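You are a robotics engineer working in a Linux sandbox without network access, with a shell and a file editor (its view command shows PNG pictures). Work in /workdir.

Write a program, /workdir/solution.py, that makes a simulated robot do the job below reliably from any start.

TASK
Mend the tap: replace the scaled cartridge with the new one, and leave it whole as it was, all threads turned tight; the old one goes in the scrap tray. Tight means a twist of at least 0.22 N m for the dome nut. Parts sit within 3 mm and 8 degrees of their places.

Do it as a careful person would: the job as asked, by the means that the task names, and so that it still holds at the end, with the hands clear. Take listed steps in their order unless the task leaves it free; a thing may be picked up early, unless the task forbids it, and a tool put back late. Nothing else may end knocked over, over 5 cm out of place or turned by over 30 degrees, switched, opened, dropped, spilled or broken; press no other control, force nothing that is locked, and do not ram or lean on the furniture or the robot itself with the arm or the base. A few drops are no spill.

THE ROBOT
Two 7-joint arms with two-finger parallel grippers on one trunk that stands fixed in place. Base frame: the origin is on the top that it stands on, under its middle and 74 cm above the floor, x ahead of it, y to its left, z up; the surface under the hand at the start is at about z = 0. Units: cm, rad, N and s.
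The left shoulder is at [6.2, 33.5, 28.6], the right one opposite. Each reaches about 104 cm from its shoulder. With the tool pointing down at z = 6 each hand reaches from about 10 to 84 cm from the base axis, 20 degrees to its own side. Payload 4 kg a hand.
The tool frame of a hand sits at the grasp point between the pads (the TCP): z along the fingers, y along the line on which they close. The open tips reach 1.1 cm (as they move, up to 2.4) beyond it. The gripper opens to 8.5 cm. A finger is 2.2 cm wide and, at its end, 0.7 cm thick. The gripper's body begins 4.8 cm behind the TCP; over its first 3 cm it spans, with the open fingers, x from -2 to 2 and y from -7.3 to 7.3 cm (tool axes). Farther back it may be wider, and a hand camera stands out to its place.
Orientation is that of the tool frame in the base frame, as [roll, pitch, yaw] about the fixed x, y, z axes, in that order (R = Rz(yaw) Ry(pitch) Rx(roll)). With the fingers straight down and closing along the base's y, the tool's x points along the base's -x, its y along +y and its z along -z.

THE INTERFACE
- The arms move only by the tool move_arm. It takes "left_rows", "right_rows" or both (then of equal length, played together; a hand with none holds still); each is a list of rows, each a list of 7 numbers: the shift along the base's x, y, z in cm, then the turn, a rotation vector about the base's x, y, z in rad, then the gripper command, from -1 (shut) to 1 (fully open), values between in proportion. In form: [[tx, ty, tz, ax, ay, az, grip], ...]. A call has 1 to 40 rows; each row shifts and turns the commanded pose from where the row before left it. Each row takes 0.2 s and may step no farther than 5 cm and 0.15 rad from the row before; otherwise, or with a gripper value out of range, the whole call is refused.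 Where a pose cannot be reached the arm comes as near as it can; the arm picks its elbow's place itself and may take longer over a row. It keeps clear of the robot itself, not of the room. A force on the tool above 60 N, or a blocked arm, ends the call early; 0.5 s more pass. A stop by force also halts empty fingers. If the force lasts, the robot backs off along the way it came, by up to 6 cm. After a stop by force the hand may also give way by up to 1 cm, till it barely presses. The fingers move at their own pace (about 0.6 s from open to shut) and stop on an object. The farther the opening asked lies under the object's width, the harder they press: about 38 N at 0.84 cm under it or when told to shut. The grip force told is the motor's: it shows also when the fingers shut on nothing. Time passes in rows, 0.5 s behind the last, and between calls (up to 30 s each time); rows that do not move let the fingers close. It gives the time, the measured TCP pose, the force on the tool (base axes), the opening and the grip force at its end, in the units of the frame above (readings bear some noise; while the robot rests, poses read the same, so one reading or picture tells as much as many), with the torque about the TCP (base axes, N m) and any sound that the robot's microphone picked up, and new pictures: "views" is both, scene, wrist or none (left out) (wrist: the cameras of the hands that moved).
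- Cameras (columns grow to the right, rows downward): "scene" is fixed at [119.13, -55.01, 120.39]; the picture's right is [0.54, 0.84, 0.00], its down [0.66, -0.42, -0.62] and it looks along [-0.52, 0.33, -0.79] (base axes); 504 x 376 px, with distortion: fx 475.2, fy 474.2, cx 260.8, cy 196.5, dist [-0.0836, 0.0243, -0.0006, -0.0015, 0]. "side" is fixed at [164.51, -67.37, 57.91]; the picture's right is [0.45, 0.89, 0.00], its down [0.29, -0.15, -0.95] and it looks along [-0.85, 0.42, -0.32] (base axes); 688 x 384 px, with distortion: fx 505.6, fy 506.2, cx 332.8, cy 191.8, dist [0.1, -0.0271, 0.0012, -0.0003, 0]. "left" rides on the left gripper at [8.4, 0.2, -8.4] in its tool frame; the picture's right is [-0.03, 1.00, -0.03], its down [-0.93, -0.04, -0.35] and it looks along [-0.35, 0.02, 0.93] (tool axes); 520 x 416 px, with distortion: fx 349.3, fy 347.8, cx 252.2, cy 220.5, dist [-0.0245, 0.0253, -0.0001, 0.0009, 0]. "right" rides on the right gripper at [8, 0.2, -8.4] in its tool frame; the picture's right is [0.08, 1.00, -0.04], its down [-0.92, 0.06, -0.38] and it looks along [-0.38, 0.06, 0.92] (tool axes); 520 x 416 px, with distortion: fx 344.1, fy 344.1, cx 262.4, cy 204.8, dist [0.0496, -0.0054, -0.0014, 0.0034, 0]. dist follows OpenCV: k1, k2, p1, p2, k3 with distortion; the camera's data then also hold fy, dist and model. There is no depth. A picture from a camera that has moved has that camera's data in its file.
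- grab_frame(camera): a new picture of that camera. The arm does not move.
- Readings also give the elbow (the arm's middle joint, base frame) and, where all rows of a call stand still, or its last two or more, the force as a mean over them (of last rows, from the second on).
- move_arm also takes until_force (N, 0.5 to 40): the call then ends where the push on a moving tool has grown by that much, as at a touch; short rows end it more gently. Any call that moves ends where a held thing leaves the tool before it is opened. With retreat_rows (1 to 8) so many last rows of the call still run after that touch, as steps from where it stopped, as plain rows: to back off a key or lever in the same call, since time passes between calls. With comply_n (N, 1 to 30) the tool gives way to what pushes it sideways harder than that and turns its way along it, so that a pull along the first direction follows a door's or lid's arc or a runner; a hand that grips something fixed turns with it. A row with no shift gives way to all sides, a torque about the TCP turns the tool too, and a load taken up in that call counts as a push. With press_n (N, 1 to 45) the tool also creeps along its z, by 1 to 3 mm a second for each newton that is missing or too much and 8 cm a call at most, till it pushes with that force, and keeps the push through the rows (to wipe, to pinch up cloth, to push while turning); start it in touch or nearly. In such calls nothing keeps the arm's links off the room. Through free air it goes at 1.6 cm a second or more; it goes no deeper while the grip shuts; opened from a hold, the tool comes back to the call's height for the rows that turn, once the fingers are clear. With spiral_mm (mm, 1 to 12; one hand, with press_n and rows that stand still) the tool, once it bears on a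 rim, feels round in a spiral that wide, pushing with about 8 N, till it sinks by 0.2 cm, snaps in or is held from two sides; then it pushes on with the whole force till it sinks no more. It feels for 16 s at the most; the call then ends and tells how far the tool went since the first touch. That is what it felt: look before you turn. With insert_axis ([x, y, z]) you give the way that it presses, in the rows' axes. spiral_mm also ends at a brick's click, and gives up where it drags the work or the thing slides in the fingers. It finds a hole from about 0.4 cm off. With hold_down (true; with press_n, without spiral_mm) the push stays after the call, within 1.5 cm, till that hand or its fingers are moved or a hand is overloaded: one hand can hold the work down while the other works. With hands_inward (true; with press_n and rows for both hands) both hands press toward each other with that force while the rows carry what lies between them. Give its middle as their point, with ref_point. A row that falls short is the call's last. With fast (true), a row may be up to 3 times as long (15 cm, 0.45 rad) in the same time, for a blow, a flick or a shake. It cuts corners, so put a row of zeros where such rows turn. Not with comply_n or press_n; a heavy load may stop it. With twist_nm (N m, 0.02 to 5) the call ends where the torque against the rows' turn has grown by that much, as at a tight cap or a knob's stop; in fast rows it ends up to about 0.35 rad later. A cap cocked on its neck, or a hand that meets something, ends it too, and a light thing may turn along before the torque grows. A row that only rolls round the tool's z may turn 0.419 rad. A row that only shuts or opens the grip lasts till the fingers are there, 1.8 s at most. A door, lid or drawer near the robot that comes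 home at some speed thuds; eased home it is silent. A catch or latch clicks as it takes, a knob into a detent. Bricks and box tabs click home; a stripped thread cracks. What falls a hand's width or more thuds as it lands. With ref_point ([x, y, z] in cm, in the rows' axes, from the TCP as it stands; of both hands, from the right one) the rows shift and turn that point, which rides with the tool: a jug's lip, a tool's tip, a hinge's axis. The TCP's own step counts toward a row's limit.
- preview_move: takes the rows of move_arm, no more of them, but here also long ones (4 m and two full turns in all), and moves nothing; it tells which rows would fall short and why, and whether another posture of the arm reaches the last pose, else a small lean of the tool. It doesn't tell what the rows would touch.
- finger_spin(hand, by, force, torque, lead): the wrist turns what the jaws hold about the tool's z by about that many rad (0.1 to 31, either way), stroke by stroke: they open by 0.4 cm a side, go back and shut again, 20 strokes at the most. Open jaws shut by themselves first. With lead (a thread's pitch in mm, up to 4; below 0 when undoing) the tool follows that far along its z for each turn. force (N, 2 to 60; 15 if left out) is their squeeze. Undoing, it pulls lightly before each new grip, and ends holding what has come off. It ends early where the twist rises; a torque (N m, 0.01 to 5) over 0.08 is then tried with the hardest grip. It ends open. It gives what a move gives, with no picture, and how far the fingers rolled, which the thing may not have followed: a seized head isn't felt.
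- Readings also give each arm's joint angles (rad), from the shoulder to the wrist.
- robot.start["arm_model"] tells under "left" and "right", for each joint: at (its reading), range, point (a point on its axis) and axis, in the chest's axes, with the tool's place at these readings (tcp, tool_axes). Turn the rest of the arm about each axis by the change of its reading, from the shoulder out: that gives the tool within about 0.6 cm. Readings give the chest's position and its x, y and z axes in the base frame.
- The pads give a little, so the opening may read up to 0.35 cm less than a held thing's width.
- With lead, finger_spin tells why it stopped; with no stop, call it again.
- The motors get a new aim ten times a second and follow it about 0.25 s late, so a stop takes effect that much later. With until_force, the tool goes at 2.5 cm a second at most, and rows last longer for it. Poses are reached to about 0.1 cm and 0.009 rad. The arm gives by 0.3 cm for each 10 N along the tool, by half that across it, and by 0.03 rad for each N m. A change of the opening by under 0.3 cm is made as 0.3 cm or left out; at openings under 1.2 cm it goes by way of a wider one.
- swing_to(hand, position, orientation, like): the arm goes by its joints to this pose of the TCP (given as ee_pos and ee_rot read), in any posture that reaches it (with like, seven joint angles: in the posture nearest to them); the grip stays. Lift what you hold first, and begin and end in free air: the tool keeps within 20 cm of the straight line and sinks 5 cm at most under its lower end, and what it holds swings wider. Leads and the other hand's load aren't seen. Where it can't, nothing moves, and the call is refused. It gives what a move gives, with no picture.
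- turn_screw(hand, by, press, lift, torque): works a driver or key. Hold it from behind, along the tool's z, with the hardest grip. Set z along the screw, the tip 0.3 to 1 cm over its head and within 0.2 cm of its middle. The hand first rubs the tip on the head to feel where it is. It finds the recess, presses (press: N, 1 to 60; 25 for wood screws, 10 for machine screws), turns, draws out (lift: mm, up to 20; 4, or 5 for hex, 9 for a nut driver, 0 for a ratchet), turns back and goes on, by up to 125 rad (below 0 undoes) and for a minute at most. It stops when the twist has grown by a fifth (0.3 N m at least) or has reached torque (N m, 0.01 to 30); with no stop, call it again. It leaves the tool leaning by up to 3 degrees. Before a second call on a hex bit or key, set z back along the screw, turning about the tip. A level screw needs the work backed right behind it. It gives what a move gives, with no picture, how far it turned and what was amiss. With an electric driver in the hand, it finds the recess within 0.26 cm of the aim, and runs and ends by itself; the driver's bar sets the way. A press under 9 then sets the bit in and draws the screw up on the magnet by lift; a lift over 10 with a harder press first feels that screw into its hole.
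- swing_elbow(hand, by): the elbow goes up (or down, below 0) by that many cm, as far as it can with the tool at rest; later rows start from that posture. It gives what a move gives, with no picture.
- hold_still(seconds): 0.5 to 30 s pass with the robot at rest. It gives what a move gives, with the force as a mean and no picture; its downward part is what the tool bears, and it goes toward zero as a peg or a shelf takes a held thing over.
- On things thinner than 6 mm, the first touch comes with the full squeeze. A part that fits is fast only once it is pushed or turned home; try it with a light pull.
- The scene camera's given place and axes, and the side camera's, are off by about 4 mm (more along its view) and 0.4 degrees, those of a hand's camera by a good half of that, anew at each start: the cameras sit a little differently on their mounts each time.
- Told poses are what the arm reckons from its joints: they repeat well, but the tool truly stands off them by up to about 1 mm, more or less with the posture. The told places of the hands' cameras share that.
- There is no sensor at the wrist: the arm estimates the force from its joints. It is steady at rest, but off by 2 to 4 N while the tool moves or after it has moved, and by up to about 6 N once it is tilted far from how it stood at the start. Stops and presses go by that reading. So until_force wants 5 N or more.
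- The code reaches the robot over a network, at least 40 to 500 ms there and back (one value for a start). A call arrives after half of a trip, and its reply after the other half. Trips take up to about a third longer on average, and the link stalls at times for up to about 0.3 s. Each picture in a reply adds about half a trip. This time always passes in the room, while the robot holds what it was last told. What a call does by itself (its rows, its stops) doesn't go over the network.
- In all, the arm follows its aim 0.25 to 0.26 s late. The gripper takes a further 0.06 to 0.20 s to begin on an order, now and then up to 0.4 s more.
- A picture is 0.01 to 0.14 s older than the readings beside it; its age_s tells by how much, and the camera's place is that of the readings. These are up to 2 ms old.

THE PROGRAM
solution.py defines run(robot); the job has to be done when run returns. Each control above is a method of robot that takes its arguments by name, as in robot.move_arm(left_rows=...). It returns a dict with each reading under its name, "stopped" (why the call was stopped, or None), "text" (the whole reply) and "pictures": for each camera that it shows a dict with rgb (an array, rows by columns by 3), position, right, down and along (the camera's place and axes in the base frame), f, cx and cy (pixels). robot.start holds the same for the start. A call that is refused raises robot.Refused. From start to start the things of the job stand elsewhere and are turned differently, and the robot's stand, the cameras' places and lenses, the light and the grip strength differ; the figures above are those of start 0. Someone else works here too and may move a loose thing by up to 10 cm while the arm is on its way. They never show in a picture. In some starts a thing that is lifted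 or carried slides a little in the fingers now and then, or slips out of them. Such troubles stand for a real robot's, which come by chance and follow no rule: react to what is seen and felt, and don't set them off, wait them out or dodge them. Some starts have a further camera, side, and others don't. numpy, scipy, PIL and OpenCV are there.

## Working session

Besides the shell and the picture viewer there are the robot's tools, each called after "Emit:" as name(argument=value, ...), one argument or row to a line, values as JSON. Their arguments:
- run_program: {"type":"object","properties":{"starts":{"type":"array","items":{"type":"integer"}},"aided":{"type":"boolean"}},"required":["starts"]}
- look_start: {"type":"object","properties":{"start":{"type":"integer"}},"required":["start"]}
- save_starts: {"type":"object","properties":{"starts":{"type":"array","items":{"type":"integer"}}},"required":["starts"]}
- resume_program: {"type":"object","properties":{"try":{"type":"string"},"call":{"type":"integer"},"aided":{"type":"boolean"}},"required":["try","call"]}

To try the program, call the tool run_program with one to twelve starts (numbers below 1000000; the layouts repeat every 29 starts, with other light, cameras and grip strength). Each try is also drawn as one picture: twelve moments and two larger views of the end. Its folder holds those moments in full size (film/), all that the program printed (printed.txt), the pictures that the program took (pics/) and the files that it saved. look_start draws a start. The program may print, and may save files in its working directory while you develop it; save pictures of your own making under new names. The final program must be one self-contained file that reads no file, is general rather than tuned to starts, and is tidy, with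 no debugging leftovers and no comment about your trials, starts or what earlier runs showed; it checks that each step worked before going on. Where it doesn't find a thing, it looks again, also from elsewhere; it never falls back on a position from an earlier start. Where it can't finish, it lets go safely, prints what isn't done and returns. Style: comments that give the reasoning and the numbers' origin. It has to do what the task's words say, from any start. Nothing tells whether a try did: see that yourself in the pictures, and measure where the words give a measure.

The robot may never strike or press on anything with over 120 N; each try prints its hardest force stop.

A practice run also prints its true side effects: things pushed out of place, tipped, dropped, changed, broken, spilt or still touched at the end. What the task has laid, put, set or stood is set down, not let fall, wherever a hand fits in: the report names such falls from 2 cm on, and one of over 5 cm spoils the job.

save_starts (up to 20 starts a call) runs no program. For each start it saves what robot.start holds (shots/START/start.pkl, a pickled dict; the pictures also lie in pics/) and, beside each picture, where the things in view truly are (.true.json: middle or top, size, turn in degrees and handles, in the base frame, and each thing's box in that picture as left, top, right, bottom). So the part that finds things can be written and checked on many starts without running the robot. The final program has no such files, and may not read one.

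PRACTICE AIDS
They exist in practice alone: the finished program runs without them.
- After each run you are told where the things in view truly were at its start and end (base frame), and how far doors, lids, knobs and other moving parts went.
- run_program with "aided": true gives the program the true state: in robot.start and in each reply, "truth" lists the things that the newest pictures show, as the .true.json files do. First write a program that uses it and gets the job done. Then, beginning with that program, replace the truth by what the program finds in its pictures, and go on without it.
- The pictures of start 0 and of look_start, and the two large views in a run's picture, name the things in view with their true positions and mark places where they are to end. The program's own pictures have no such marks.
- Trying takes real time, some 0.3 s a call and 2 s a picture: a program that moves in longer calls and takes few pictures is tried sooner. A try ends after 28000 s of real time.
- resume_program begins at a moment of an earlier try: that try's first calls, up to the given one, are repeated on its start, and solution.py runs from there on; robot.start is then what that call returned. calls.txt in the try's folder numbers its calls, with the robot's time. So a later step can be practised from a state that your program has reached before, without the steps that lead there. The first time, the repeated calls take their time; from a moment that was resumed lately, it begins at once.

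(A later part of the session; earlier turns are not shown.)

```bash
cd /workdir && cat src/f_job.py | head -420
```

```text
# ---------------------------------------------------------------- the job

class Part:
    """A loose part. `width` is where the jaws take it, `grip` how high over its foot the tips
    end, `seat` how high its foot stands on the tap, and `entry` how far it slides on there."""

    def __init__(self, name, shape, width, grip, seat, entry):
        self.name, self.shape, self.width, self.grip = name, shape, width, grip
        self.seat, self.entry = seat, entry
        self.height = max(piece[:, 2].max() for piece, _ in shape)
        self.pose = None  # on the table
        self.held = None  # in the tool's frame

    def balls(self, pose):
        end = [6, 0, 1] if self.shape is LEVER else [0, 0, self.height - 2]
        return balls(pose([0, 0, 0.5]), pose(end), 2.5)


class Job:
    def __init__(self, robot):
        self.robot = robot
        self.arms = [Arm(robot, "left"), Arm(robot, "right")]
        self.worker, self.helper = self.arms
        self.lever = Part("lever", LEVER, 3.64, 0.3, LEVER_FOOT, 1.45)
        self.nut = Part("dome nut", NUT, 4.86, 0.35, NUT_FOOT, 1.6)
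        self.old = Part("old cartridge", CARTRIDGE, 2.22, 3.45, CARTRIDGE_FOOT, 2.85)
        self.new = Part("new cartridge", CARTRIDGE, 2.22, 3.45, CARTRIDGE_FOOT, 2.85)
        self.mounted = [self.old, self.nut, self.lever]
        self.tap = self.tray = self.table = self.hold = None
        self.tops = {}
        self.scale = 1.04

    @property
    def level(self):
        """The height of the table."""
        return self.tap.origin[2]

    @property
    def safe(self):
        """The TCP's height at which the fingers and their load pass over the tap."""
        return self.level + 20 * self.scale

    # Looking

    def survey(self):
        """Look all round with both hands, from further places till everything is found."""
        views = [View(picture) for picture in self.robot.start["pictures"].values()]
        for arm in self.arms:
            arm.step((42 - arm.aim.origin[2]) * UP)
        for x, y in ((42, 22), (54, 34), (30, 18)):
            posts = {arm: np.array([x, y * np.sign(arm.shoulder[1]), 42.0]) for arm in self.arms}
            # The hand that is nearer the middle makes way first.
            for arm in sorted(self.arms, key=lambda arm: arm.aim.origin[1] * arm.shoulder[1]):
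                out = arm.outward(posts[arm])
                third = np.copysign(120 * DEG, wrap(arm.aim.yaw - out))
                arm.swing(Pose(posts[arm], tool_axes(out + third)))
                views.append(arm.picture())
                for _ in range(2):
                    arm.step(spin=-third * UP, turn_stride=0.3)
                    views.append(arm.picture())
            views.append(View(self.robot.grab_frame(camera="scene")["pictures"]["scene"]))
            score, middle, yaw = find_slab(views)
            cartridges = agreed(point for view in views for point in see_cartridge(view, 0.0))
            trays = agreed(point for view in views for point in see_tray(view, 0.0))
            note('survey', score, middle, yaw / DEG, cartridges[:2], trays[:2])
            if score > 0.3 and all(places and places[0][1] >= 2 for places in (cartridges, trays)):
                self.tap = Pose(at_height(middle, 0), turn_z(yaw))
                self.new.pose, self.tray = Pose(at_height(cartridges[0][0], 0), np.eye(3)), trays[0][0]
                self.table = Table(views, [(middle, 13), (self.tray, 12), (self.new.pose.origin, 5)])
                return
        raise Failed("the tap, the new cartridge and the tray are not all to be seen")

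    def share_out(self):
        """The worker must stand upright over the tap, and had best reach the cartridge so too."""
        def merit(arm):
            def room(point, *heights):
                axes = tool_axes(arm.outward(point))
                return arm.room(*(Pose(at_height(point, z), axes) for z in heights))
            over_tap = room(self.tap.origin, 11, 21)
            return over_tap > 0.1, room(self.new.pose.origin, 6, 21) > 0, over_tap

        self.helper, self.worker = sorted(self.arms, key=merit)
        self.helper.travel(self.helper.resting)

    def measure_tap(self):
        """Six close views give the tap's place and size and the error of the camera's bracket:
        rolling the hand shows that error across the tool, and leaning it shows it along the tool."""
        arm, views = self.worker, []
        middle = at_height(self.tap.origin, 4)
        out = arm.outward(middle)
        for roll, aside, lean in ((-110, 0, 0), (-110, 0, 21), (0, -5, 0), (0, 5, 0),
                                  (110, 0, 21), (110, 0, 0)):
            point = middle + aside * heading(out + np.pi / 2)
            pose = arm.pointing(point, 21, 24, out + roll * DEG, lean)
            if pose is not None:
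                arm.travel(pose)
                views.append(arm.picture())
        # The column stands 1.85 behind the slab's middle; the lever shows which end is the front.
        fits = []
        for axes in (self.tap.axes, turn_z(np.pi) @ self.tap.axes):
            pose = Pose(self.tap.origin - 1.85 * self.scale * axes[:, 0], axes)
            slack = [1, 1, 1, 0, 0, 0.1, 0.05]
            rough = Fit(views, SLAB, pose, self.scale, slack, 1.5)
            fits.append(Fit(views, WHOLE_TAP, rough.pose, rough.scale, slack + MOUNT_SLACK, 0.6))
        best = max(fits, key=lambda fit: fit.score)
        note('measure', [round(f.score, 2) for f in fits], best.pose.origin, best.pose.yaw / DEG, best.scale * 100, best.mount[:3], best.mount[3:] / DEG)
        if best.score < 0.25:
            raise Failed("the tap's outline is not to be made out")
        self.tap, self.scale, arm.mount = best.pose, best.scale, best.mount

    def seat(self, part):
        return Pose(self.tap([0, 0, part.seat * self.scale]), self.tap.axes)

    def check_tap(self, load=None):
        """The tap stands loose and may creep, so it is found anew before each step on it."""
        view = self.worker.picture()
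        if load is not None:
            self.check_load(view, load)
        top = self.mounted[-1] if self.mounted else None
        shape = SLAB + (NECK if len(self.mounted) < 2 else raised(NUT[:1], NUT_FOOT))
        if top is not None:
            shape = shape + raised(top.shape[top.shape is not LEVER:], top.seat)
        fit = Fit([view], shape, self.tap, self.scale, [0.5, 0.5, 0, 0, 0, 0.05], 0.7)
        note('tap', fit.score, fit.pose.origin, fit.pose.yaw / DEG, 'moved', fit.pose.origin - self.tap.origin)
        self.tap = fit.pose
        return view

    def check_load(self, view, part):
        pose = self.worker.pose * part.held
        fit = Fit([view], part.shape, pose, self.scale, [0.2, 0.2, 0.2, 0.05, 0.05, 0.05], 0.5)
        seen = self.worker.pose.inverse() * fit.pose
        note('load', part.name, fit.score, part.held.origin, seen.origin - part.held.origin, Rotation.from_matrix(seen.axes @ part.held.axes.T).as_rotvec() / DEG)
        for piece, _ in part.shape:
            view.hide(fit.pose(piece * self.scale))

    def see_part(self, view, part):
        """The part's pose on the table, or None."""
        guess, reach = part.pose.origin, 1.0
        if part.shape is CARTRIDGE:
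            places = see_cartridge(view, self.level, (0.3, 0.15))
            if not places:
                return None
            guess = min(places, key=lambda place: flat_distance(place, part.pose.origin))
        yaws = [0] if part.shape is NUT else range(0, 360, 6)
        poses = [Pose(at_height(guess, self.level), turn_z(yaw * DEG)) for yaw in yaws]
        fits = [Fit([view], part.shape, pose, self.scale, [0.3, 0.3, 0, 0, 0, 0.1], 0.3)
                for pose in scan(view, part.shape, poses, self.scale, square(reach, 0.15))[:8]]
        best = max(fits, key=lambda fit: fit.score, default=None)
        note('see', part.name, best and best.score, best and best.pose.origin, best and best.pose.yaw / DEG)
        return best.pose if best and best.score > 0.2 else None

    # Keeping clear

    def obstacles(self, but=None):
        """The job's own things, as balls."""
        scale, tap = self.scale, self.tap
        rods = [(tap([0, 0, 3]), tap([0, 0, 12.5 * scale]), 2.7),
                (tap([0, 0, 7 * scale]), tap([10 * scale, 0, 7 * scale]), 1.5)]
        rods += [(tap([-6 * scale, y, 1]), tap([9.5 * scale, y, 1]), 2.0) for y in (-4.2, 4.2)]
        rods += [(at_height(self.tray + 7 * side, self.level),) * 2 + (2.5,)
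                 for side in heading(np.arange(0, 360, 30) * DEG)]
        parts = [part for part in (self.lever, self.nut, self.new) if part.pose is not None and part is not but]
        return np.vstack([balls(*rod) for rod in rods] + [part.balls(part.pose) for part in parts])

    def clearance(self, pose, but=None):
        """How far the worker, in this pose, stays from everything."""
        hand = hand_balls(pose)
        robot = np.vstack([TRUNK, self.helper.body(self.helper.aim)])
        return min(gap(hand, self.obstacles(but)), self.table.gap(hand), gap(self.worker.body(pose), robot) - 2)

    def parking(self, part):
        """A pose of the tool that sets the held part on bare table, clear of all and near the tap."""
        arm, found = self.worker, []
        lane = np.vstack([hand_balls(pose) for pose in self.way_to_hold(self.hold)[1:]])
        spots = at_height(self.tap.origin, self.level) + square(45, 2.5)
        for spot, bare in zip(spots, self.table.bare_radius(spots)):
            if bare < 5:
                continue
            upright = Pose(spot, np.eye(3)) * part.held.inverse()
            pose = Pose(spot, turn_z(arm.outward(spot) - upright.yaw)) * part.held.inverse()
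            again = Pose(spot + 2 * UP, tool_axes(arm.outward(spot)))
            room = arm.room(pose, withdrawn(pose, self.safe), again, withdrawn(again, self.safe))
            if room > 0:
                clear = min(self.clearance(pose), 6)
                if self.old in self.mounted:  # the helper has to come in once more
                    clear = min(clear, gap(part.balls(pose * part.held), lane) - 1)
                found.append((4 * clear + 3 * min(bare, 10) + 40 * min(room, 0.15)
                              - 0.3 * flat_distance(spot, self.tap.origin), clear, pose))
        _, clear, pose = max(found, key=lambda item: item[0], default=(0, -1, None))
        if clear < 0.5:
            raise Failed(f"there is no free place for the {part.name}")
        note('parking', part.name, pose.origin, clear, self.table.bare_radius(pose.origin))
        return pose

    # The helper

    def holding_pose(self):
        """Shut fingers on the slab beside the column, lying low with the camera underneath, so
        that the worker's hand fits in over them. The spout takes up 55 degrees to either side."""
        worker, helper, found = self.worker, self.helper, []
        waiting = np.vstack([TRUNK, worker.body(worker.aim)])
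        working = np.vstack([TRUNK, worker.body(withdrawn(worker.aim, self.level + 13))])
        working = working[working[:, 2] > self.level + 20]
        things = self.obstacles()
        things = things[flat_distance(things[:, :3], self.tap.origin) > 4]
        for angle, twist in itertools.product(range(55, 306, 5), (0, -12, 12, -24, 24)):
            azimuth = self.tap.yaw + angle * DEG
            axes = tool_axes(azimuth + twist * DEG, 52 * DEG, azimuth)
            corners = box(-1.1, 1.1, 0.7, 2.4, 2.4) @ axes.T
            touch = 4.3 * self.scale * heading(angle * DEG) + 2.8 * self.scale * UP
            pose = Pose(self.tap(touch) - at_height(axes @ [1.1, 0, 2.4], corners[:, 2].min()), axes)
            way = self.way_to_hold(pose)
            room = helper.room(*way)
            if room < 0:
                continue
            way = helper.way(helper.posture(helper.resting), way[0], 0.2)[-6:] + way
            swept = np.vstack([helper.body(via) for via in way])
            clear = [gap(swept, waiting), gap(helper.body(pose), working) + 2,
                     min(gap(hand_balls(via)[-3:], things) for via in way[-2:]) + 2,
                     self.table.gap(swept[flat_distance(swept[:, :3], helper.shoulder) > 15], 0.45) + 3]
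            # The farther inside the slab's edge it presses, the less the tap tips under a pull.
            inside = min(5.6 - abs(touch[1]) / self.scale, 7.0 + touch[0] / self.scale)
            merit = 3 * min(*clear, 5) + np.minimum(clear, 10).mean() + 10 * min(room, 0.3)
            found.append((merit + 1.5 * inside - abs(twist) / 12, min(clear), pose, angle, twist, room, np.array(clear)))
        best = max(found, key=lambda item: item[0], default=(0, -1, None))
        note('hold', *best[3:])
        if best[1] < 0:
            raise Failed("the second hand finds no room to hold the tap down")
        return best[2]

    def way_to_hold(self, pose):
        beside = Pose(pose([0, 0, -10]) + 5 * UP, pose.axes)
        return [Pose(at_height(beside.origin, 33), pose.axes), beside, pose]

    def hold_tap(self):
        """The tap weighs about 18 N, less than its push fits take: press it down with 35 N."""
        arm = self.helper
        self.hold = self.holding_pose()
        above, beside, pose = self.way_to_hold(self.hold)
        arm.jaws(0)
        arm.travel(above)
        arm.move(beside)
        arm.swing(beside)
        arm.move(pose.moved(0.9 * UP), stride=1.0)
        tare = arm.force
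        if not arm.feel(pose.moved(-1.2 * UP)):
            raise Failed("the second hand does not feel the slab")
        note('touch', arm.pose.origin - pose.origin)
        # The arm springs sideways as it is loaded, which would slide the tap. Moving along the
        # unwanted force, by a little less than the arm gives (20 N a cm), takes that out.
        for _ in range(12):
            excess = arm.force - tare - 35 * UP
            if np.abs(excess).max() < 2.5:
                break
            arm.step(np.clip(excess / 25, -0.6, 0.6), stride=0.3)
        if excess[2] < -10:
            raise Failed("the second hand does not bear on the slab")

    def let_tap_go(self):
        arm = self.helper
        arm.move(arm.pose.moved(0.8 * UP), stride=0.5)
        for pose in reversed(self.way_to_hold(arm.aim)[:2]):
            arm.move(pose)
        arm.travel(arm.resting)

    # Handling parts

    def grip_point(self, part, pose):
        return pose([0, 0, part.grip * self.scale + finger_tips(part.width * self.scale)])

    def within_roll(self, roll, point, limit=155):
        """The nearest roll that keeps the last joint off its stop (175 degrees)."""
        out = self.worker.outward(point)
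        return out + np.clip(wrap(roll - out), -limit * DEG, limit * DEG)

    def lengthwise(self, pose):
        """The roll with the camera ahead of a part if the wrist allows it, else behind it."""
        ahead = abs(wrap(pose.yaw - self.worker.outward(pose.origin))) < 140 * DEG
        return pose.yaw if ahead else pose.yaw + np.pi

    def over_tap(self, roll, load=None):
        self.worker.travel(Pose(at_height(self.tap.origin, self.safe), tool_axes(roll)))
        return self.check_tap(load)

    def take(self, part, pose, tool):
        """Go down round a part with open jaws, and shut them."""
        arm = self.worker
        arm.jaws(part.width * self.scale + 1.6)
        arm.move(withdrawn(tool, tool.origin[2] + part.height * self.scale - part.grip + 0.6))
        if arm.feel(tool) and arm.feel(tool) and arm.pose.origin[2] > tool.origin[2] + 0.4:
            raise Failed(f"the fingers meet something beside the {part.name}")
        arm.jaws(0)
        if abs(arm.width - part.width * self.scale) > 0.4:
            raise Failed(f"the jaws shut to {arm.width:.1f} cm, which is not the {part.name}")
        part.held = arm.pose.inverse() * pose
        part.held.origin[1] = 0  # the jaws centre it
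        part.pose = None

    def take_from_tap(self, part):
        seat = self.seat(part)
        self.take(part, seat, Pose(self.grip_point(part, seat), self.worker.aim.axes))

    def gauge(self, part):
        """The TCP's height at which the tips touch the top of a part on the tap."""
        arm = self.worker
        arm.jaws(2.7 * self.scale if part is self.nut else 0)  # astride the cartridge's collar
        top = self.seat(part)([0, 0, part.height * self.scale + finger_tips(arm.opening)])
        arm.move(Pose(top + 1.5 * UP, arm.aim.axes), stride=1.0)
        if not arm.feel(Pose(top - 1.0 * UP, arm.aim.axes)):
            raise Failed(f"the {part.name} is not felt on the tap")
        note('gauge', part.name, arm.pose.origin[2], arm.pose.origin[2] - top[2])
        return arm.pose.origin[2]

    def push_home(self, part):
        """Push on the part's top harder than any push fit needs (36 N)."""
        arm = self.worker
        self.gauge(part)
        arm.step(press_n=42)
        arm.move(arm.pose.moved(1.0 * UP), stride=0.5)

    def check_home(self, part):
        proud = self.gauge(part) - self.tops[part.seat]
        note('HOME', part.name, proud)
        self.rise()
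        self.check_tap()
        if proud > 0.2:
            raise Failed(f"the {part.name} stands {proud:.1f} cm too high")

    def rise(self):
        self.worker.move(withdrawn(self.worker.aim, self.safe), stride=1.5)

    def release(self, part):
        self.worker.jaws(self.worker.width + 1.6)
        part.held = None
        self.rise()

    def pull_off(self, part):
        """The arm stretches by 2 cm before a fit of 36 N gives."""
        arm = self.worker
        start = arm.pose.origin[2]
        arm.step((part.entry + 2.5) * UP, stride=0.2)
        if arm.pose.origin[2] - start < part.entry + 2 or arm.width < part.width - 0.5:
            raise Failed(f"the {part.name} does not come off")
        self.mounted.remove(part)
        self.rise()
        self.check_tap(part)

    def set_down(self, part, tool):
        arm = self.worker
        arm.travel(withdrawn(tool, self.safe))
        self.check_load(arm.picture(), part)
        arm.move(tool.moved(1.2 * UP), stride=1.5)
        if not arm.feel(tool.moved(-1.2 * UP)):
            raise Failed(f"nothing bears the {part.name}")
        note('setdown', arm.pose.origin - tool.origin)
        part.pose = arm.pose * part.held
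        self.release(part)

    def find(self, part):
        arm = self.worker
        for _ in range(4):
            was = part.pose.origin
            arm.travel(withdrawn(arm.pointing(was + 3 * UP, 3, self.safe), self.safe))
            pose = self.see_part(arm.picture(), part)
            if pose is None:
                raise Failed(f"the {part.name} is not to be seen")
            part.pose = pose
            if flat_distance(pose.origin, was) < 3:
                return

    def fetch(self, part):
        """Pick a part up so that the wrist can turn it to the spout's direction over the tap."""
        arm = self.worker
        self.find(part)
        tool = arm.pointing(self.grip_point(part, part.pose), 0, self.safe)
        if tool.axes[2, 2] > -0.999:
            self.bring_nearer(part)
            self.find(part)
        found = []
        for offset in ((0, 180, 20, -20, 160, -160) if part is self.lever else range(-180, 180, 10)):
            tool = Pose(self.grip_point(part, part.pose), tool_axes(part.pose.yaw + offset * DEG))
            there = Pose(self.grip_point(part, self.seat(part)), tool_axes(self.tap.yaw + offset * DEG))
            room = arm.room(tool) if part is self.nut else min(arm.room(tool), arm.room(there) - 0.1)
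            # The key and the lever's arm are seen best when they point at the camera.
            merit = 100 * min(room, 0.05) + min(self.clearance(tool, part), 3)
            found.append((merit - abs(offset) / 180 - abs(np.sin(offset * DEG)) / 2, offset * DEG))
        offset = max(found)[1]
        tool = Pose(self.grip_point(part, part.pose), tool_axes(part.pose.yaw + offset))
        arm.travel(withdrawn(tool, self.safe))
        arm.move(tool.moved(7 * UP))
        pose = self.see_part(arm.picture(), part)
        tool = Pose(self.grip_point(part, pose), tool.axes if part is self.nut else tool_axes(pose.yaw + offset))
        self.take(part, pose, tool)
        self.rise()

    def bring_nearer(self, part):
        """Take a part that the upright tool does not reach with a leaning one, and park it."""
        arm = self.worker
        tips = part.pose([0, 0, part.grip * self.scale])
        tool = arm.pointing(tips, finger_tips(part.width), self.safe)
        tool = tool.moved(1.1 * abs(tool.axes[2, 0]) * UP)  # the tips' lower corner dips by this
        arm.travel(withdrawn(tool, self.safe))
        self.take(part, part.pose, tool)
        self.rise()
        self.set_down(part, self.parking(part))

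    def put_on(self, part, roll=None):
        """Lower the held part onto the tap till it bears; gives how high it is over its seat."""
        arm = self.worker
        self.over_tap((self.seat(part) * part.held.inverse()).yaw if roll is None else roll, part)
        seat = self.seat(part)
        if roll is not None:
            seat.axes = (arm.aim * part.held).axes
        tool = seat * part.held.inverse()
        arm.move(tool.moved((5 * self.scale if part is self.nut else part.entry * self.scale + 0.8) * UP), stride=1.0)
        arm.feel(tool.moved(-0.8 * UP))
        note('put_on', part.name, self.proud(part))
        return self.proud(part)
```

```bash
cd /workdir && sed -n 420,563p src/f_job.py
```

```text
    def proud(self, part):
        """How high the held part stands over its seat."""
        return (self.worker.pose * part.held).origin[2] - self.seat(part).origin[2]

    def feel_round(self, part, force):
        self.worker.step(press_n=force, spiral_mm=4)
        note('spiral', part.name, self.proud(part))

    # The steps

    def pull(self, part, roll):
        self.over_tap(roll)
        self.tops[part.seat] = self.gauge(part)
        self.rise()
        self.hold_tap()
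        self.worker.jaws(part.width * self.scale + 1.6)
        self.check_tap()
        self.take_from_tap(part)
        self.pull_off(part)
        self.let_tap_go()

    def remove_lever(self):
        self.pull(self.lever, self.lengthwise(self.tap))
        self.set_down(self.lever, self.parking(self.lever))

    def regrip_nut(self, tool):
        arm = self.worker
        arm.jaws(self.nut.width * self.scale + 1.0)
        arm.move(Pose(tool.origin, arm.aim.axes))
        arm.step(spin=wrap(tool.yaw - arm.aim.yaw) * UP, turn_stride=0.3)
        arm.jaws(0)

    def remove_nut(self):
        arm, nut = self.worker, self.nut
        self.over_tap(arm.outward(self.tap.origin) - STROKE / 2)
        self.tops[nut.seat] = self.gauge(nut)
        arm.step(1.0 * UP)
        self.take_from_tap(nut)
        start = arm.aim
        for stroke in range(1, 14):
            before = arm.pose.origin[2]
            if stroke == 1:
                arm.step(-1.0 * UP, stride=0.3)
                arm.step(LEAD * UP, STROKE * UP)
            else:
                arm.step(0.4 * UP, STROKE * UP)
            note('undo', stroke, arm.pose.origin[2] - before)
            if arm.pose.origin[2] - before > 0.25 and not arm.feel(arm.aim.moved(1.0 * UP)):
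                break
            arm.move(Pose(arm.pose.origin, arm.aim.axes))
            self.regrip_nut(start.moved(stroke * LEAD * UP))
        else:
            raise Failed("the dome nut does not come free")
        self.mounted.remove(nut)
        arm.step(4 * UP, stride=0.5)
        self.rise()
        self.check_tap(nut)
        self.set_down(nut, self.parking(nut))

    def remove_cartridge(self):
        self.pull(self.old, self.within_roll(bearing(self.hold.axes[:, 2]), self.tap.origin, 105))

    def scrap_cartridge(self):
        arm = self.worker
        for _ in range(2):
            floor = at_height(self.tray, self.level + 0.4)
            tool = arm.pointing(floor, self.old.held.origin[2], self.safe)
            tool = tool.moved(1.64 * self.scale * np.hypot(*tool.axes[:2, 2]) * UP)
            arm.travel(withdrawn(tool, self.safe))
            seen = see_tray(arm.picture(), self.level)
            note('tray', self.tray, seen)
            if not seen or flat_distance(seen[0], self.tray) < 1.5:
                break
            self.tray = seen[0]
        self.set_down(self.old, tool)
        arm.picture()

    def fit_cartridge(self):
        arm, new = self.worker, self.new
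        self.fetch(new)
        if self.put_on(new) > 1.2:
            self.feel_round(new, 20)
        arm.step(press_n=20)
        note('press', self.proud(new))
        arm.move(arm.pose, stride=0.5)
        self.release(new)
        self.mounted.append(new)
        self.push_home(new)
        self.check_home(new)

    def fit_nut(self):
        arm, nut = self.worker, self.nut
        self.fetch(nut)
        roll = arm.outward(self.tap.origin) + STROKE / 2
        if self.put_on(nut, roll) > 0.9:
            self.feel_round(nut, 8)
        start = Pose(arm.pose.origin, tool_axes(roll))
        arm.move(start)
        for stroke in range(1, 14):
            arm.step(-0.8 * UP, stride=0.3)
            reply = arm.step(-LEAD * UP, -STROKE * UP, twist_nm=0.5)
            note('do up', stroke, arm.pose.origin - start.origin)
            if reply["stopped"] and all(
                    arm.step(spin=-0.4 * UP, turn_stride=0.02, twist_nm=0.7, press_n=15)["stopped"] for _ in range(2)):
                break
            arm.move(Pose(arm.pose.origin, tool_axes(arm.aim.yaw)))
            self.regrip_nut(start.moved(-stroke * LEAD * UP))
        else:
            raise Failed("the dome nut does not come tight")
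        arm.move(arm.pose)
        self.release(nut)
        self.mounted.append(nut)
        self.check_tap()
        self.check_home(nut)

    def fit_lever(self):
        arm, lever = self.worker, self.lever
        self.fetch(lever)
        if self.put_on(lever) > 1.0:
            self.feel_round(lever, 15)
        arm.move(arm.pose, stride=0.5)
        self.release(lever)
        self.mounted.append(lever)
        self.push_home(lever)
        self.check_home(lever)
        arm.travel(arm.resting)


MOUNT_SLACK = [0.2, 0.2, 0.25, 0.004, 0.004, 0.004]
STROKE, LEAD = 170 * DEG, 0.07


def run(robot):
    job = Job(robot)
    steps = [job.survey, job.share_out, job.measure_tap, job.remove_lever, job.remove_nut, job.remove_cartridge,
             job.scrap_cartridge, job.fit_cartridge, job.fit_nut, job.fit_lever]
    for step in steps:
        try:
            step()
        except (Failed, robot.Refused) as trouble:
            print("Not done:", step.__name__, trouble)
            return
    print("The tap is mended.")
```

```bash
cd /workdir && cat t1.py ds.py mock.py ed.py lg.sh mkx.py; ls runs; nproc; free -g; df -h .
```

```text
from ds import *
ROUND={'lever':LEVER[1:],'nut':NUT,'cart':[CARTRIDGE[i] for i in (0,1,4,5)]}
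def wide(v,kind,sh,c,k):
    tiles=[Pose(c+s,np.eye(3)) for s in square(12,4)]
    fits=[]
    for place in scan(v,ROUND[kind],tiles,k,square(2,.16))[:3]:
        yaws=[0] if kind=='nut' else range(0,360,6)
        for p in scan(v,sh,[place.moved(0,y*DEG*UP) for y in yaws],k,square(.6,.12))[:8 if kind=='cart' else 2]:
            fits.append(Fit([v],sh,p,k,[.3,.3,0,0,0,.1],.3))
    return sorted(fits,key=lambda f:-f.score)
ALL=(('new cartridge',CARTRIDGE,'cart'),('scaled cartridge',CARTRIDGE,'cart'),('dome nut',NUT,'nut'),('tap lever',LEVER,'lever'))
for r in RUNS[3:-1]:
    f,P,k,L=run_data(r); print(r,round(f.score,2),(f.pose.origin-P.origin).round(2),round(f.scale-k,3))
    for i,d in enumerate(L):
        if 'fetch' not in d['tag']: continue
        nm,sh,kind=ALL[0 if 'cartridge' in d['tag'] else 2 if 'nut' in d['tag'] else 3]; v=d['v']; T=d['TT']
        Q=tap_truth(T)[0]
        for pc,_ in WHOLE_TAP[:6]: v.hide(Q(pc*k))
        for n2,s2,k2 in ALL:
            if n2!=nm and n2 in T:
                for pc,_ in s2: v.hide(part_truth(T[n2],k,k2)(pc*k))
        G=part_truth(T[nm],k,kind); t=time.time(); F=wide(v,kind,sh,at_height(G.origin+[3.3,-2.1,0],f.pose.origin[2]),f.scale)
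        oth=[x.score for x in F if flat_distance(x.pose.origin,G.origin)>.5 or (kind!='nut' and abs(wrap(x.pose.yaw-G.yaw))>.3)]; dt=time.time()-t
        for pc,_ in sh: v.hide(G(pc*k*1.1))
        N=wide(v,kind,sh,at_height(G.origin,f.pose.origin[2]),f.scale)
        print('  ',d['tag'][:3],kind,round(d['pos'][2]),'score %.2f other %.2f null %.2f'%(F[0].score,max(oth,default=0),N[0].score),(F[0].pose.origin-G.origin)[:2].round(2),round(wrap(F[0].pose.yaw-G.yaw)/DEG,1) if kind!='nut' else '',round(dt,1))
# data set of aided pictures with truth
from off import *
MS=[0.2,0.2,0.25,0.004,0.004,0.004]
def part_truth(t,k,kind):
    c=np.array(t['centre']); R=turn_z(t['yaw']*DEG); dx={'lever':2.84,'nut':0,'cart':0.13}[kind]*k
    return Pose(at_height(c-dx*R[:,0],t['foot_top_z'][0]),R)
def run_data(run,whole=None,slab=None):
    D=pics(run); T={}
    for d in D:
        T={**T,**{n:t for n,t in d['T'].items() if 'centre' in t}}; d['TT']=T
    M=[d for d in D if d['tag'].endswith('_measure_tap')]
    vs=[masked(d['P'],d['pos'],d['rot'],d['width']) for d in M]
    P,k=tap_truth(M[-1]['TT']); sl=[1,1,1,0,0,.1,.05]
    r=Fit(vs,slab or SLAB,Pose(at_height(P.origin+[.3,-.3,0],0),turn_z(.03)@P.axes),1.04,sl,1.5)
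    f=Fit(vs,whole or WHOLE_TAP,r.pose,r.scale,sl+MS,.6)
    later=[d for d in D if d['cam']==M[0]['cam'] and d['tag']>=M[0]['tag']]
    for d in later: d['v']=masked(d['P'],d['pos'],d['rot'],d['width'],f.mount)
    return f,P,k,later
def on_tap(T):
    P,k=tap_truth(T); o=[]
    for n,z in (('new cartridge',CARTRIDGE_FOOT),('scaled cartridge',CARTRIDGE_FOOT),('dome nut',NUT_FOOT),('tap lever',LEVER_FOOT)):
        if n in T and abs(T[n]['foot_top_z'][0]-P.origin[2]-z*k)<.7: o.append(n)
    return 3 if 'tap lever' in o else 2 if 'dome nut' in o else len(o)
RUNS=['020_start0','020_start1','020_start5','020_start8']+['021_start%d'%i for i in (0,1,2,3,4,17)]
# offline dry run of the planning on all layouts from truth
import sys; sys.path.insert(0,'/workdir')
import solution as S, numpy as np, time
from solution import *
from tools import *
from off import tap_truth
class Mock:
    class Refused(Exception): pass
    def __init__(s,n):
        s.start=load(n); s.st={k:v for k,v in s.start.items() if k.startswith(('left','right'))}; s.st.update(stopped=None,text='')
    def swing_to(s,hand,position,orientation,like):
        s.st.update({hand+'_ee_pos':position,hand+'_ee_rot':orientation,hand+'_joint angles':like}); return s.st
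    def move_arm(s,**k): return s.st
def fake(n):
    T=truth(n)
    if n<12:
        for d in pics(f'019_start{n}')[:7]: T={**d['T'],**T}
    j=Job(Mock(n)); P,j.scale=tap_truth(T); j.tap=Pose(P.origin,P.axes)
    j.new.pose=Pose(at_height(T['new cartridge']['centre'],0) if 'new cartridge' in T else j.tap([-14,5,0]),np.eye(3)); j.tray=np.array(T['scrap tray'].get('centre') or T['scrap tray']['top'])
    t=Table.__new__(Table); g=table_grid(0.); t.corner=g[0,0,:2]; L=T.get('mixer tap leaflet') or dict(centre=j.tap([2,42,0]),yaw=j.tap.yaw/DEG,size=[42,19.3])
    loc=(g-L['centre'])@turn_z(L['yaw']*DEG); h=((np.abs(loc[...,0])<L['size'][0]/2+1)&(np.abs(loc[...,1])<L['size'][1]/2+1)).astype(np.uint8)
    t.open=depth(1-h)-depth(h); t.bare=t.open; j.table=t
    return j
if __name__=='__main__':
  for n in range(29):
    out=[]; S.note=lambda *a: out.append(a)
    j=fake(n); j.share_out(); txt=f'{n} {j.worker.side[0]}'; t0=time.time()
    for k in range(2):
        roll=j.lengthwise(j.tap) if k==0 else j.within_roll(bearing(j.hold.axes[:, 2]), j.tap.origin, 105)
        j.worker.aim=Pose(at_height(j.tap.origin,j.safe),tool_axes(roll))
        try: j.hold=j.holding_pose()
        except Failed: txt+=' FAILED'; print(txt,out[-1]); break
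        _,a,t,r,c=out[-1]; txt+=f' | phi {a} tw {t} room {r:.2f} clear {np.round(c,1)}'
    print(txt,round(time.time()-t0,1))
def sub(fn,a,b,cnt=1):
    fn='/workdir/src/'+fn+'.py'; s=open(fn).read(); assert a in s,(fn,a); open(fn,'w').write(s.replace(a,b,cnt))
def between(fn,a,b,new):
    fn='/workdir/src/'+fn+'.py'; s=open(fn).read(); i=s.index(a); j=s.index(b,i) if b else len(s); open(fn,'w').write(s[:i]+new+s[j:])
# lg.sh run from to : log lines between call numbers
awk -v a=$2 -v b=$3 '/^[0-9]+ /{n=$1} n>=a && n<=b' runs/$1/log.txt | sed 's/; the commanded pose is now the measured one/;cmd=meas/; s#/step##; s/  */ /g; s/, /,/g' | cut -c1-${4:-200}
# mkx.py exp.py run1 run2.. : solution.py = program + experiment (def exp(robot)); arm models of those runs embedded
import sys,pickle,base64,zlib
from tools import rstart
src=''.join(open(f'/workdir/src/{f}.py').read() for f in 'a_head s_shape b_view d_find e_fit c_arm f_job'.split())
M={k:rstart(sys.argv[2])[k] for k in ('arm_model','chest position')}
src+='\nimport pickle,base64,zlib\n_M=pickle.loads(zlib.decompress(base64.b64decode(%r)))\n'%base64.b64encode(zlib.compress(pickle.dumps(M)))
src+=open(sys.argv[1]).read()+'\ndef run(robot):\n    robot.start={**_M,**robot.start}\n    exp(robot)\n'+open('/workdir/src/dev.py').read()
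open('/workdir/solution.py','w').write(src)
003_start0
004_start0
006_start0
007_start0
008_start0
009_start29
010_start29
011_start29
012_start29
013_start29
014_start29
015_start29
016_start29
017_start29
018_start0
018_start1
018_start3
018_start7
019_start0
019_start1
019_start10
019_start11
019_start2
019_start3
019_start4
019_start5
019_start6
019_start7
019_start8
019_start9
020_start0
020_start1
020_start5
020_start8
021_start0
021_start1
021_start17
021_start2
021_start3
021_start4
022_start17
023_start2
024_start0
025_start2
2
               total        used        free      shared  buff/cache   available
Mem:               3           0           3           0           0           3
Swap:              0           0           0
Filesystem      Size  Used Avail Use% Mounted on
/dev/vda        252G  2.2G   79G   3% /
```

View /workdir/start0/pics/000_scene.png

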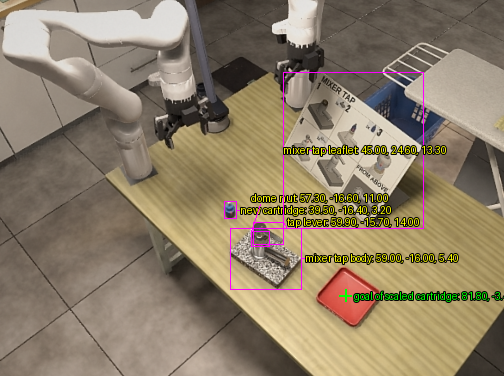

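```bash
cd /workdir && cat tools.py off.py; ls runs/021_start3 | head -80; cat x1.py; cat t7.py | head -60
```

```text
import pickle, json, glob, os, numpy as np, cv2
def load(s):
    return pickle.load(open(f'/workdir/shots/{s}/start.pkl','rb'))
def truth(s):
    T={}
    for f in glob.glob(f'/workdir/shots/{s}/pics/*true.json'):
        for t in json.load(open(f))['things']: T[t['name']]=t
    return T
def grid(ims,n,fn,sc=1):
    h=max(i.shape[0] for i in ims); w=max(i.shape[1] for i in ims)
    R=(len(ims)+n-1)//n
    G=np.zeros((R*h,n*w,3),np.uint8)
    for k,i in enumerate(ims):
        if i.ndim==2: i=np.dstack([i]*3)
        G[k//n*h:k//n*h+i.shape[0],k%n*w:k%n*w+i.shape[1]]=i
    if sc!=1: G=cv2.resize(G,None,fx=sc,fy=sc,interpolation=cv2.INTER_AREA if sc<1 else cv2.INTER_CUBIC)
    cv2.imwrite(fn,G[...,::-1])
def rp(run,name): return pickle.load(open(glob.glob(f'/workdir/runs/{run}*/{name}.pkl')[0],'rb'))
def proj(P,X):
    X=np.asarray(X,float)-P['position']; z=X@P['along']; x=X@P['right']/z; y=X@P['down']/z
    k1,k2,p1,p2,k3=P['dist']; r=x*x+y*y; d=1+k1*r+k2*r*r+k3*r**3
    return np.stack([P['f']*(x*d+2*p1*x*y+p2*(r+2*x*x))+P['cx'],P['fy']*(y*d+p1*(r+2*y*y)+2*p2*x*y)+P['cy']],-1)
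def crop(P,X,half,out=400):
    u=proj(P,X); h=half*P['f']/((np.array(X)-P['position'])@P['along']); k=out/(2*h)
    M=np.array([[k,0,out/2-k*u[0]],[0,k,out/2-k*u[1]]]); return cv2.warpAffine(P['rgb'],M,(out,out),flags=cv2.INTER_CUBIC),M
def pics(run,pat=''):
    "run: e.g. '019_start0'; list of dict(P,cam,truth,pos,rot,width,tag)"
    out=[]
    for f in sorted(glob.glob(f'/workdir/runs/{run}/[0-9]*{pat}*.pkl')):
        d=pickle.load(open(f,'rb')); d['P']['rgb']=cv2.imdecode(d['P']['rgb'],1); d['tag']=os.path.basename(f)[:-4]
        d['T']={t['name']:t for t in d['truth'] or []}; out.append(d)
    return out
def rstart(run): return pickle.load(open(f'/workdir/runs/{run}/start.pkl','rb'))
import sys,time,os
for f in 'a_head b_view s_shape c_arm d_find e_fit'.split(): exec(compile(open(f'/workdir/src/{f}.py').read(),f,'exec'))
from tools import *
def draw(v,shape,pose,k,half,z=0,out=400,mount=None,pts=True):
    X=pose([0,0,z]); u=v.project(X); h=half*v.focal[0]/((X-v.position)@v.axes[:,2]); s=out/(2*h)
    M=np.array([[s,0,out/2-s*u[0]],[0,s,out/2-s*u[1]]]); im=cv2.warpAffine((v.rgb*(.6+.4*v.clear[...,None])).clip(0,255).astype(np.uint8),M,(out,out),flags=cv2.INTER_CUBIC)
    if pts:
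        p,n=outline(v,shape,pose,k)
        for q in v.project(pose(p*k),mount)*s+M[:,2]: cv2.circle(im,(int(q[0]*16),int(q[1]*16)),12,(0,255,0),-1,cv2.LINE_AA,4)
    return im
def tap_truth(T):
    b=T['mixer tap body']; k=b['size'][0]/17.7; R=turn_z(b['yaw']*DEG)
    return Pose(at_height(b['centre'],b['foot_top_z'][0])-1.85*k*R[:,0],R),k
def masked(P,p,R,w,mount=None):
    v=View(P)
    if mount is not None: v.remount(mount)
    if np.ndim(R)==1: R=Rotation.from_euler('xyz',R).as_matrix()
    v.tool=Pose(p,R)
    for f in fingers(w): v.hide(v.tool(f))
    return v
000_survey.pkl
001_survey.pkl
002_survey.pkl
003_survey.pkl
004_survey.pkl
005_survey.pkl
006_survey.pkl
007_measure_tap.pkl
008_measure_tap.pkl
009_measure_tap.pkl
010_measure_tap.pkl
011_measure_tap.pkl
012_measure_tap.pkl
013_remove_lever-pull-over_tap-check_tap.pkl
014_remove_lever-pull-check_tap.pkl
015_remove_lever-pull-pull_off-check_tap.pkl
016_remove_lever-set_down.pkl
017_remove_nut-over_tap-check_tap.pkl
018_remove_nut-check_tap.pkl
019_remove_nut-set_down.pkl
020_remove_cartridge-pull-over_tap-check_tap.pkl
021_remove_cartridge-pull-check_tap.pkl
022_remove_cartridge-pull-pull_off-check_tap.pkl
023_scrap_cartridge.pkl
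024_scrap_cartridge-set_down.pkl
025_scrap_cartridge.pkl
026_fit_cartridge-fetch-find.pkl
027_fit_cartridge-fetch.pkl
028_fit_cartridge-put_on-over_tap-check_tap.pkl
029_fit_cartridge-check_home-check_tap.pkl
030_fit_nut-fetch-find.pkl
031_fit_nut-fetch.pkl
calls.txt
film
film.png
log.txt
pics
printed.txt
solution.py
start.pkl
def exp(r):
    a=Arm(r,'left'); a.opening=0
    for i in range(3): a.step()
    r.hold_still(seconds=3)
    for o in (5.8,7.0):
        a.jaws(o); a.jaws(0); a.step(); a.step()
    a.jaws(5.8); a.jaws(4.0); a.step(); a.jaws(0); a.step()
    a.step(spin=-160*DEG*UP); a.jaws(5.8); a.step(spin=160*DEG*UP,turn_stride=0.3); a.jaws(0); a.step(); a.picture()
    for i in range(10):
        rep=a.step(spin=-6*DEG*UP,turn_stride=0.02,twist_nm=0.3); a.picture()
    for tw in (0.4,0.5,0.6,0.7):
        rep=a.step(spin=-6*DEG*UP,turn_stride=0.02,twist_nm=tw); a.picture()
from off import *
class Rb: start=load(0)
for side in('left','right'):
    A=Arm(Rb,side); e,w,P=A.forward(A.joints); print(e.round(1),Rb.start[side+'_elbow'],(P.origin-A.pose.origin).round(2),np.abs(P.axes-A.pose.axes).max().round(3))
ims=[]
for s in range(12):
    run='019_start%d'%s; D=pics(run)[:7]; st=rstart(run); T={}
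    for d in D: T.update(d['T'])
    V=[masked(d['P'],d['pos'],d['rot'],d['width']) for d in D[:6]]+[View(D[6]['P'])]+[View(p) for p in st['pictures'].values()]
    pts=np.array([at_height(T[n].get('centre') or T[n]['top'],0) for n in('mixer tap body','new cartridge','scrap tray')])
    probes=np.vstack([p+r*heading(np.arange(0,360,10)*DEG) for p in pts for r in (11,14)])
    G=table_grid(0.)[::2,::2]
    n=sum(sample(bare_wood(v,probes),v.project(G)) for v in V)
    ims.append(np.dstack([(n>0.5)*120,(n>1.5)*200,(n>2.5)*255]).astype(np.uint8))
grid(ims,6,'v/r2.png')
```

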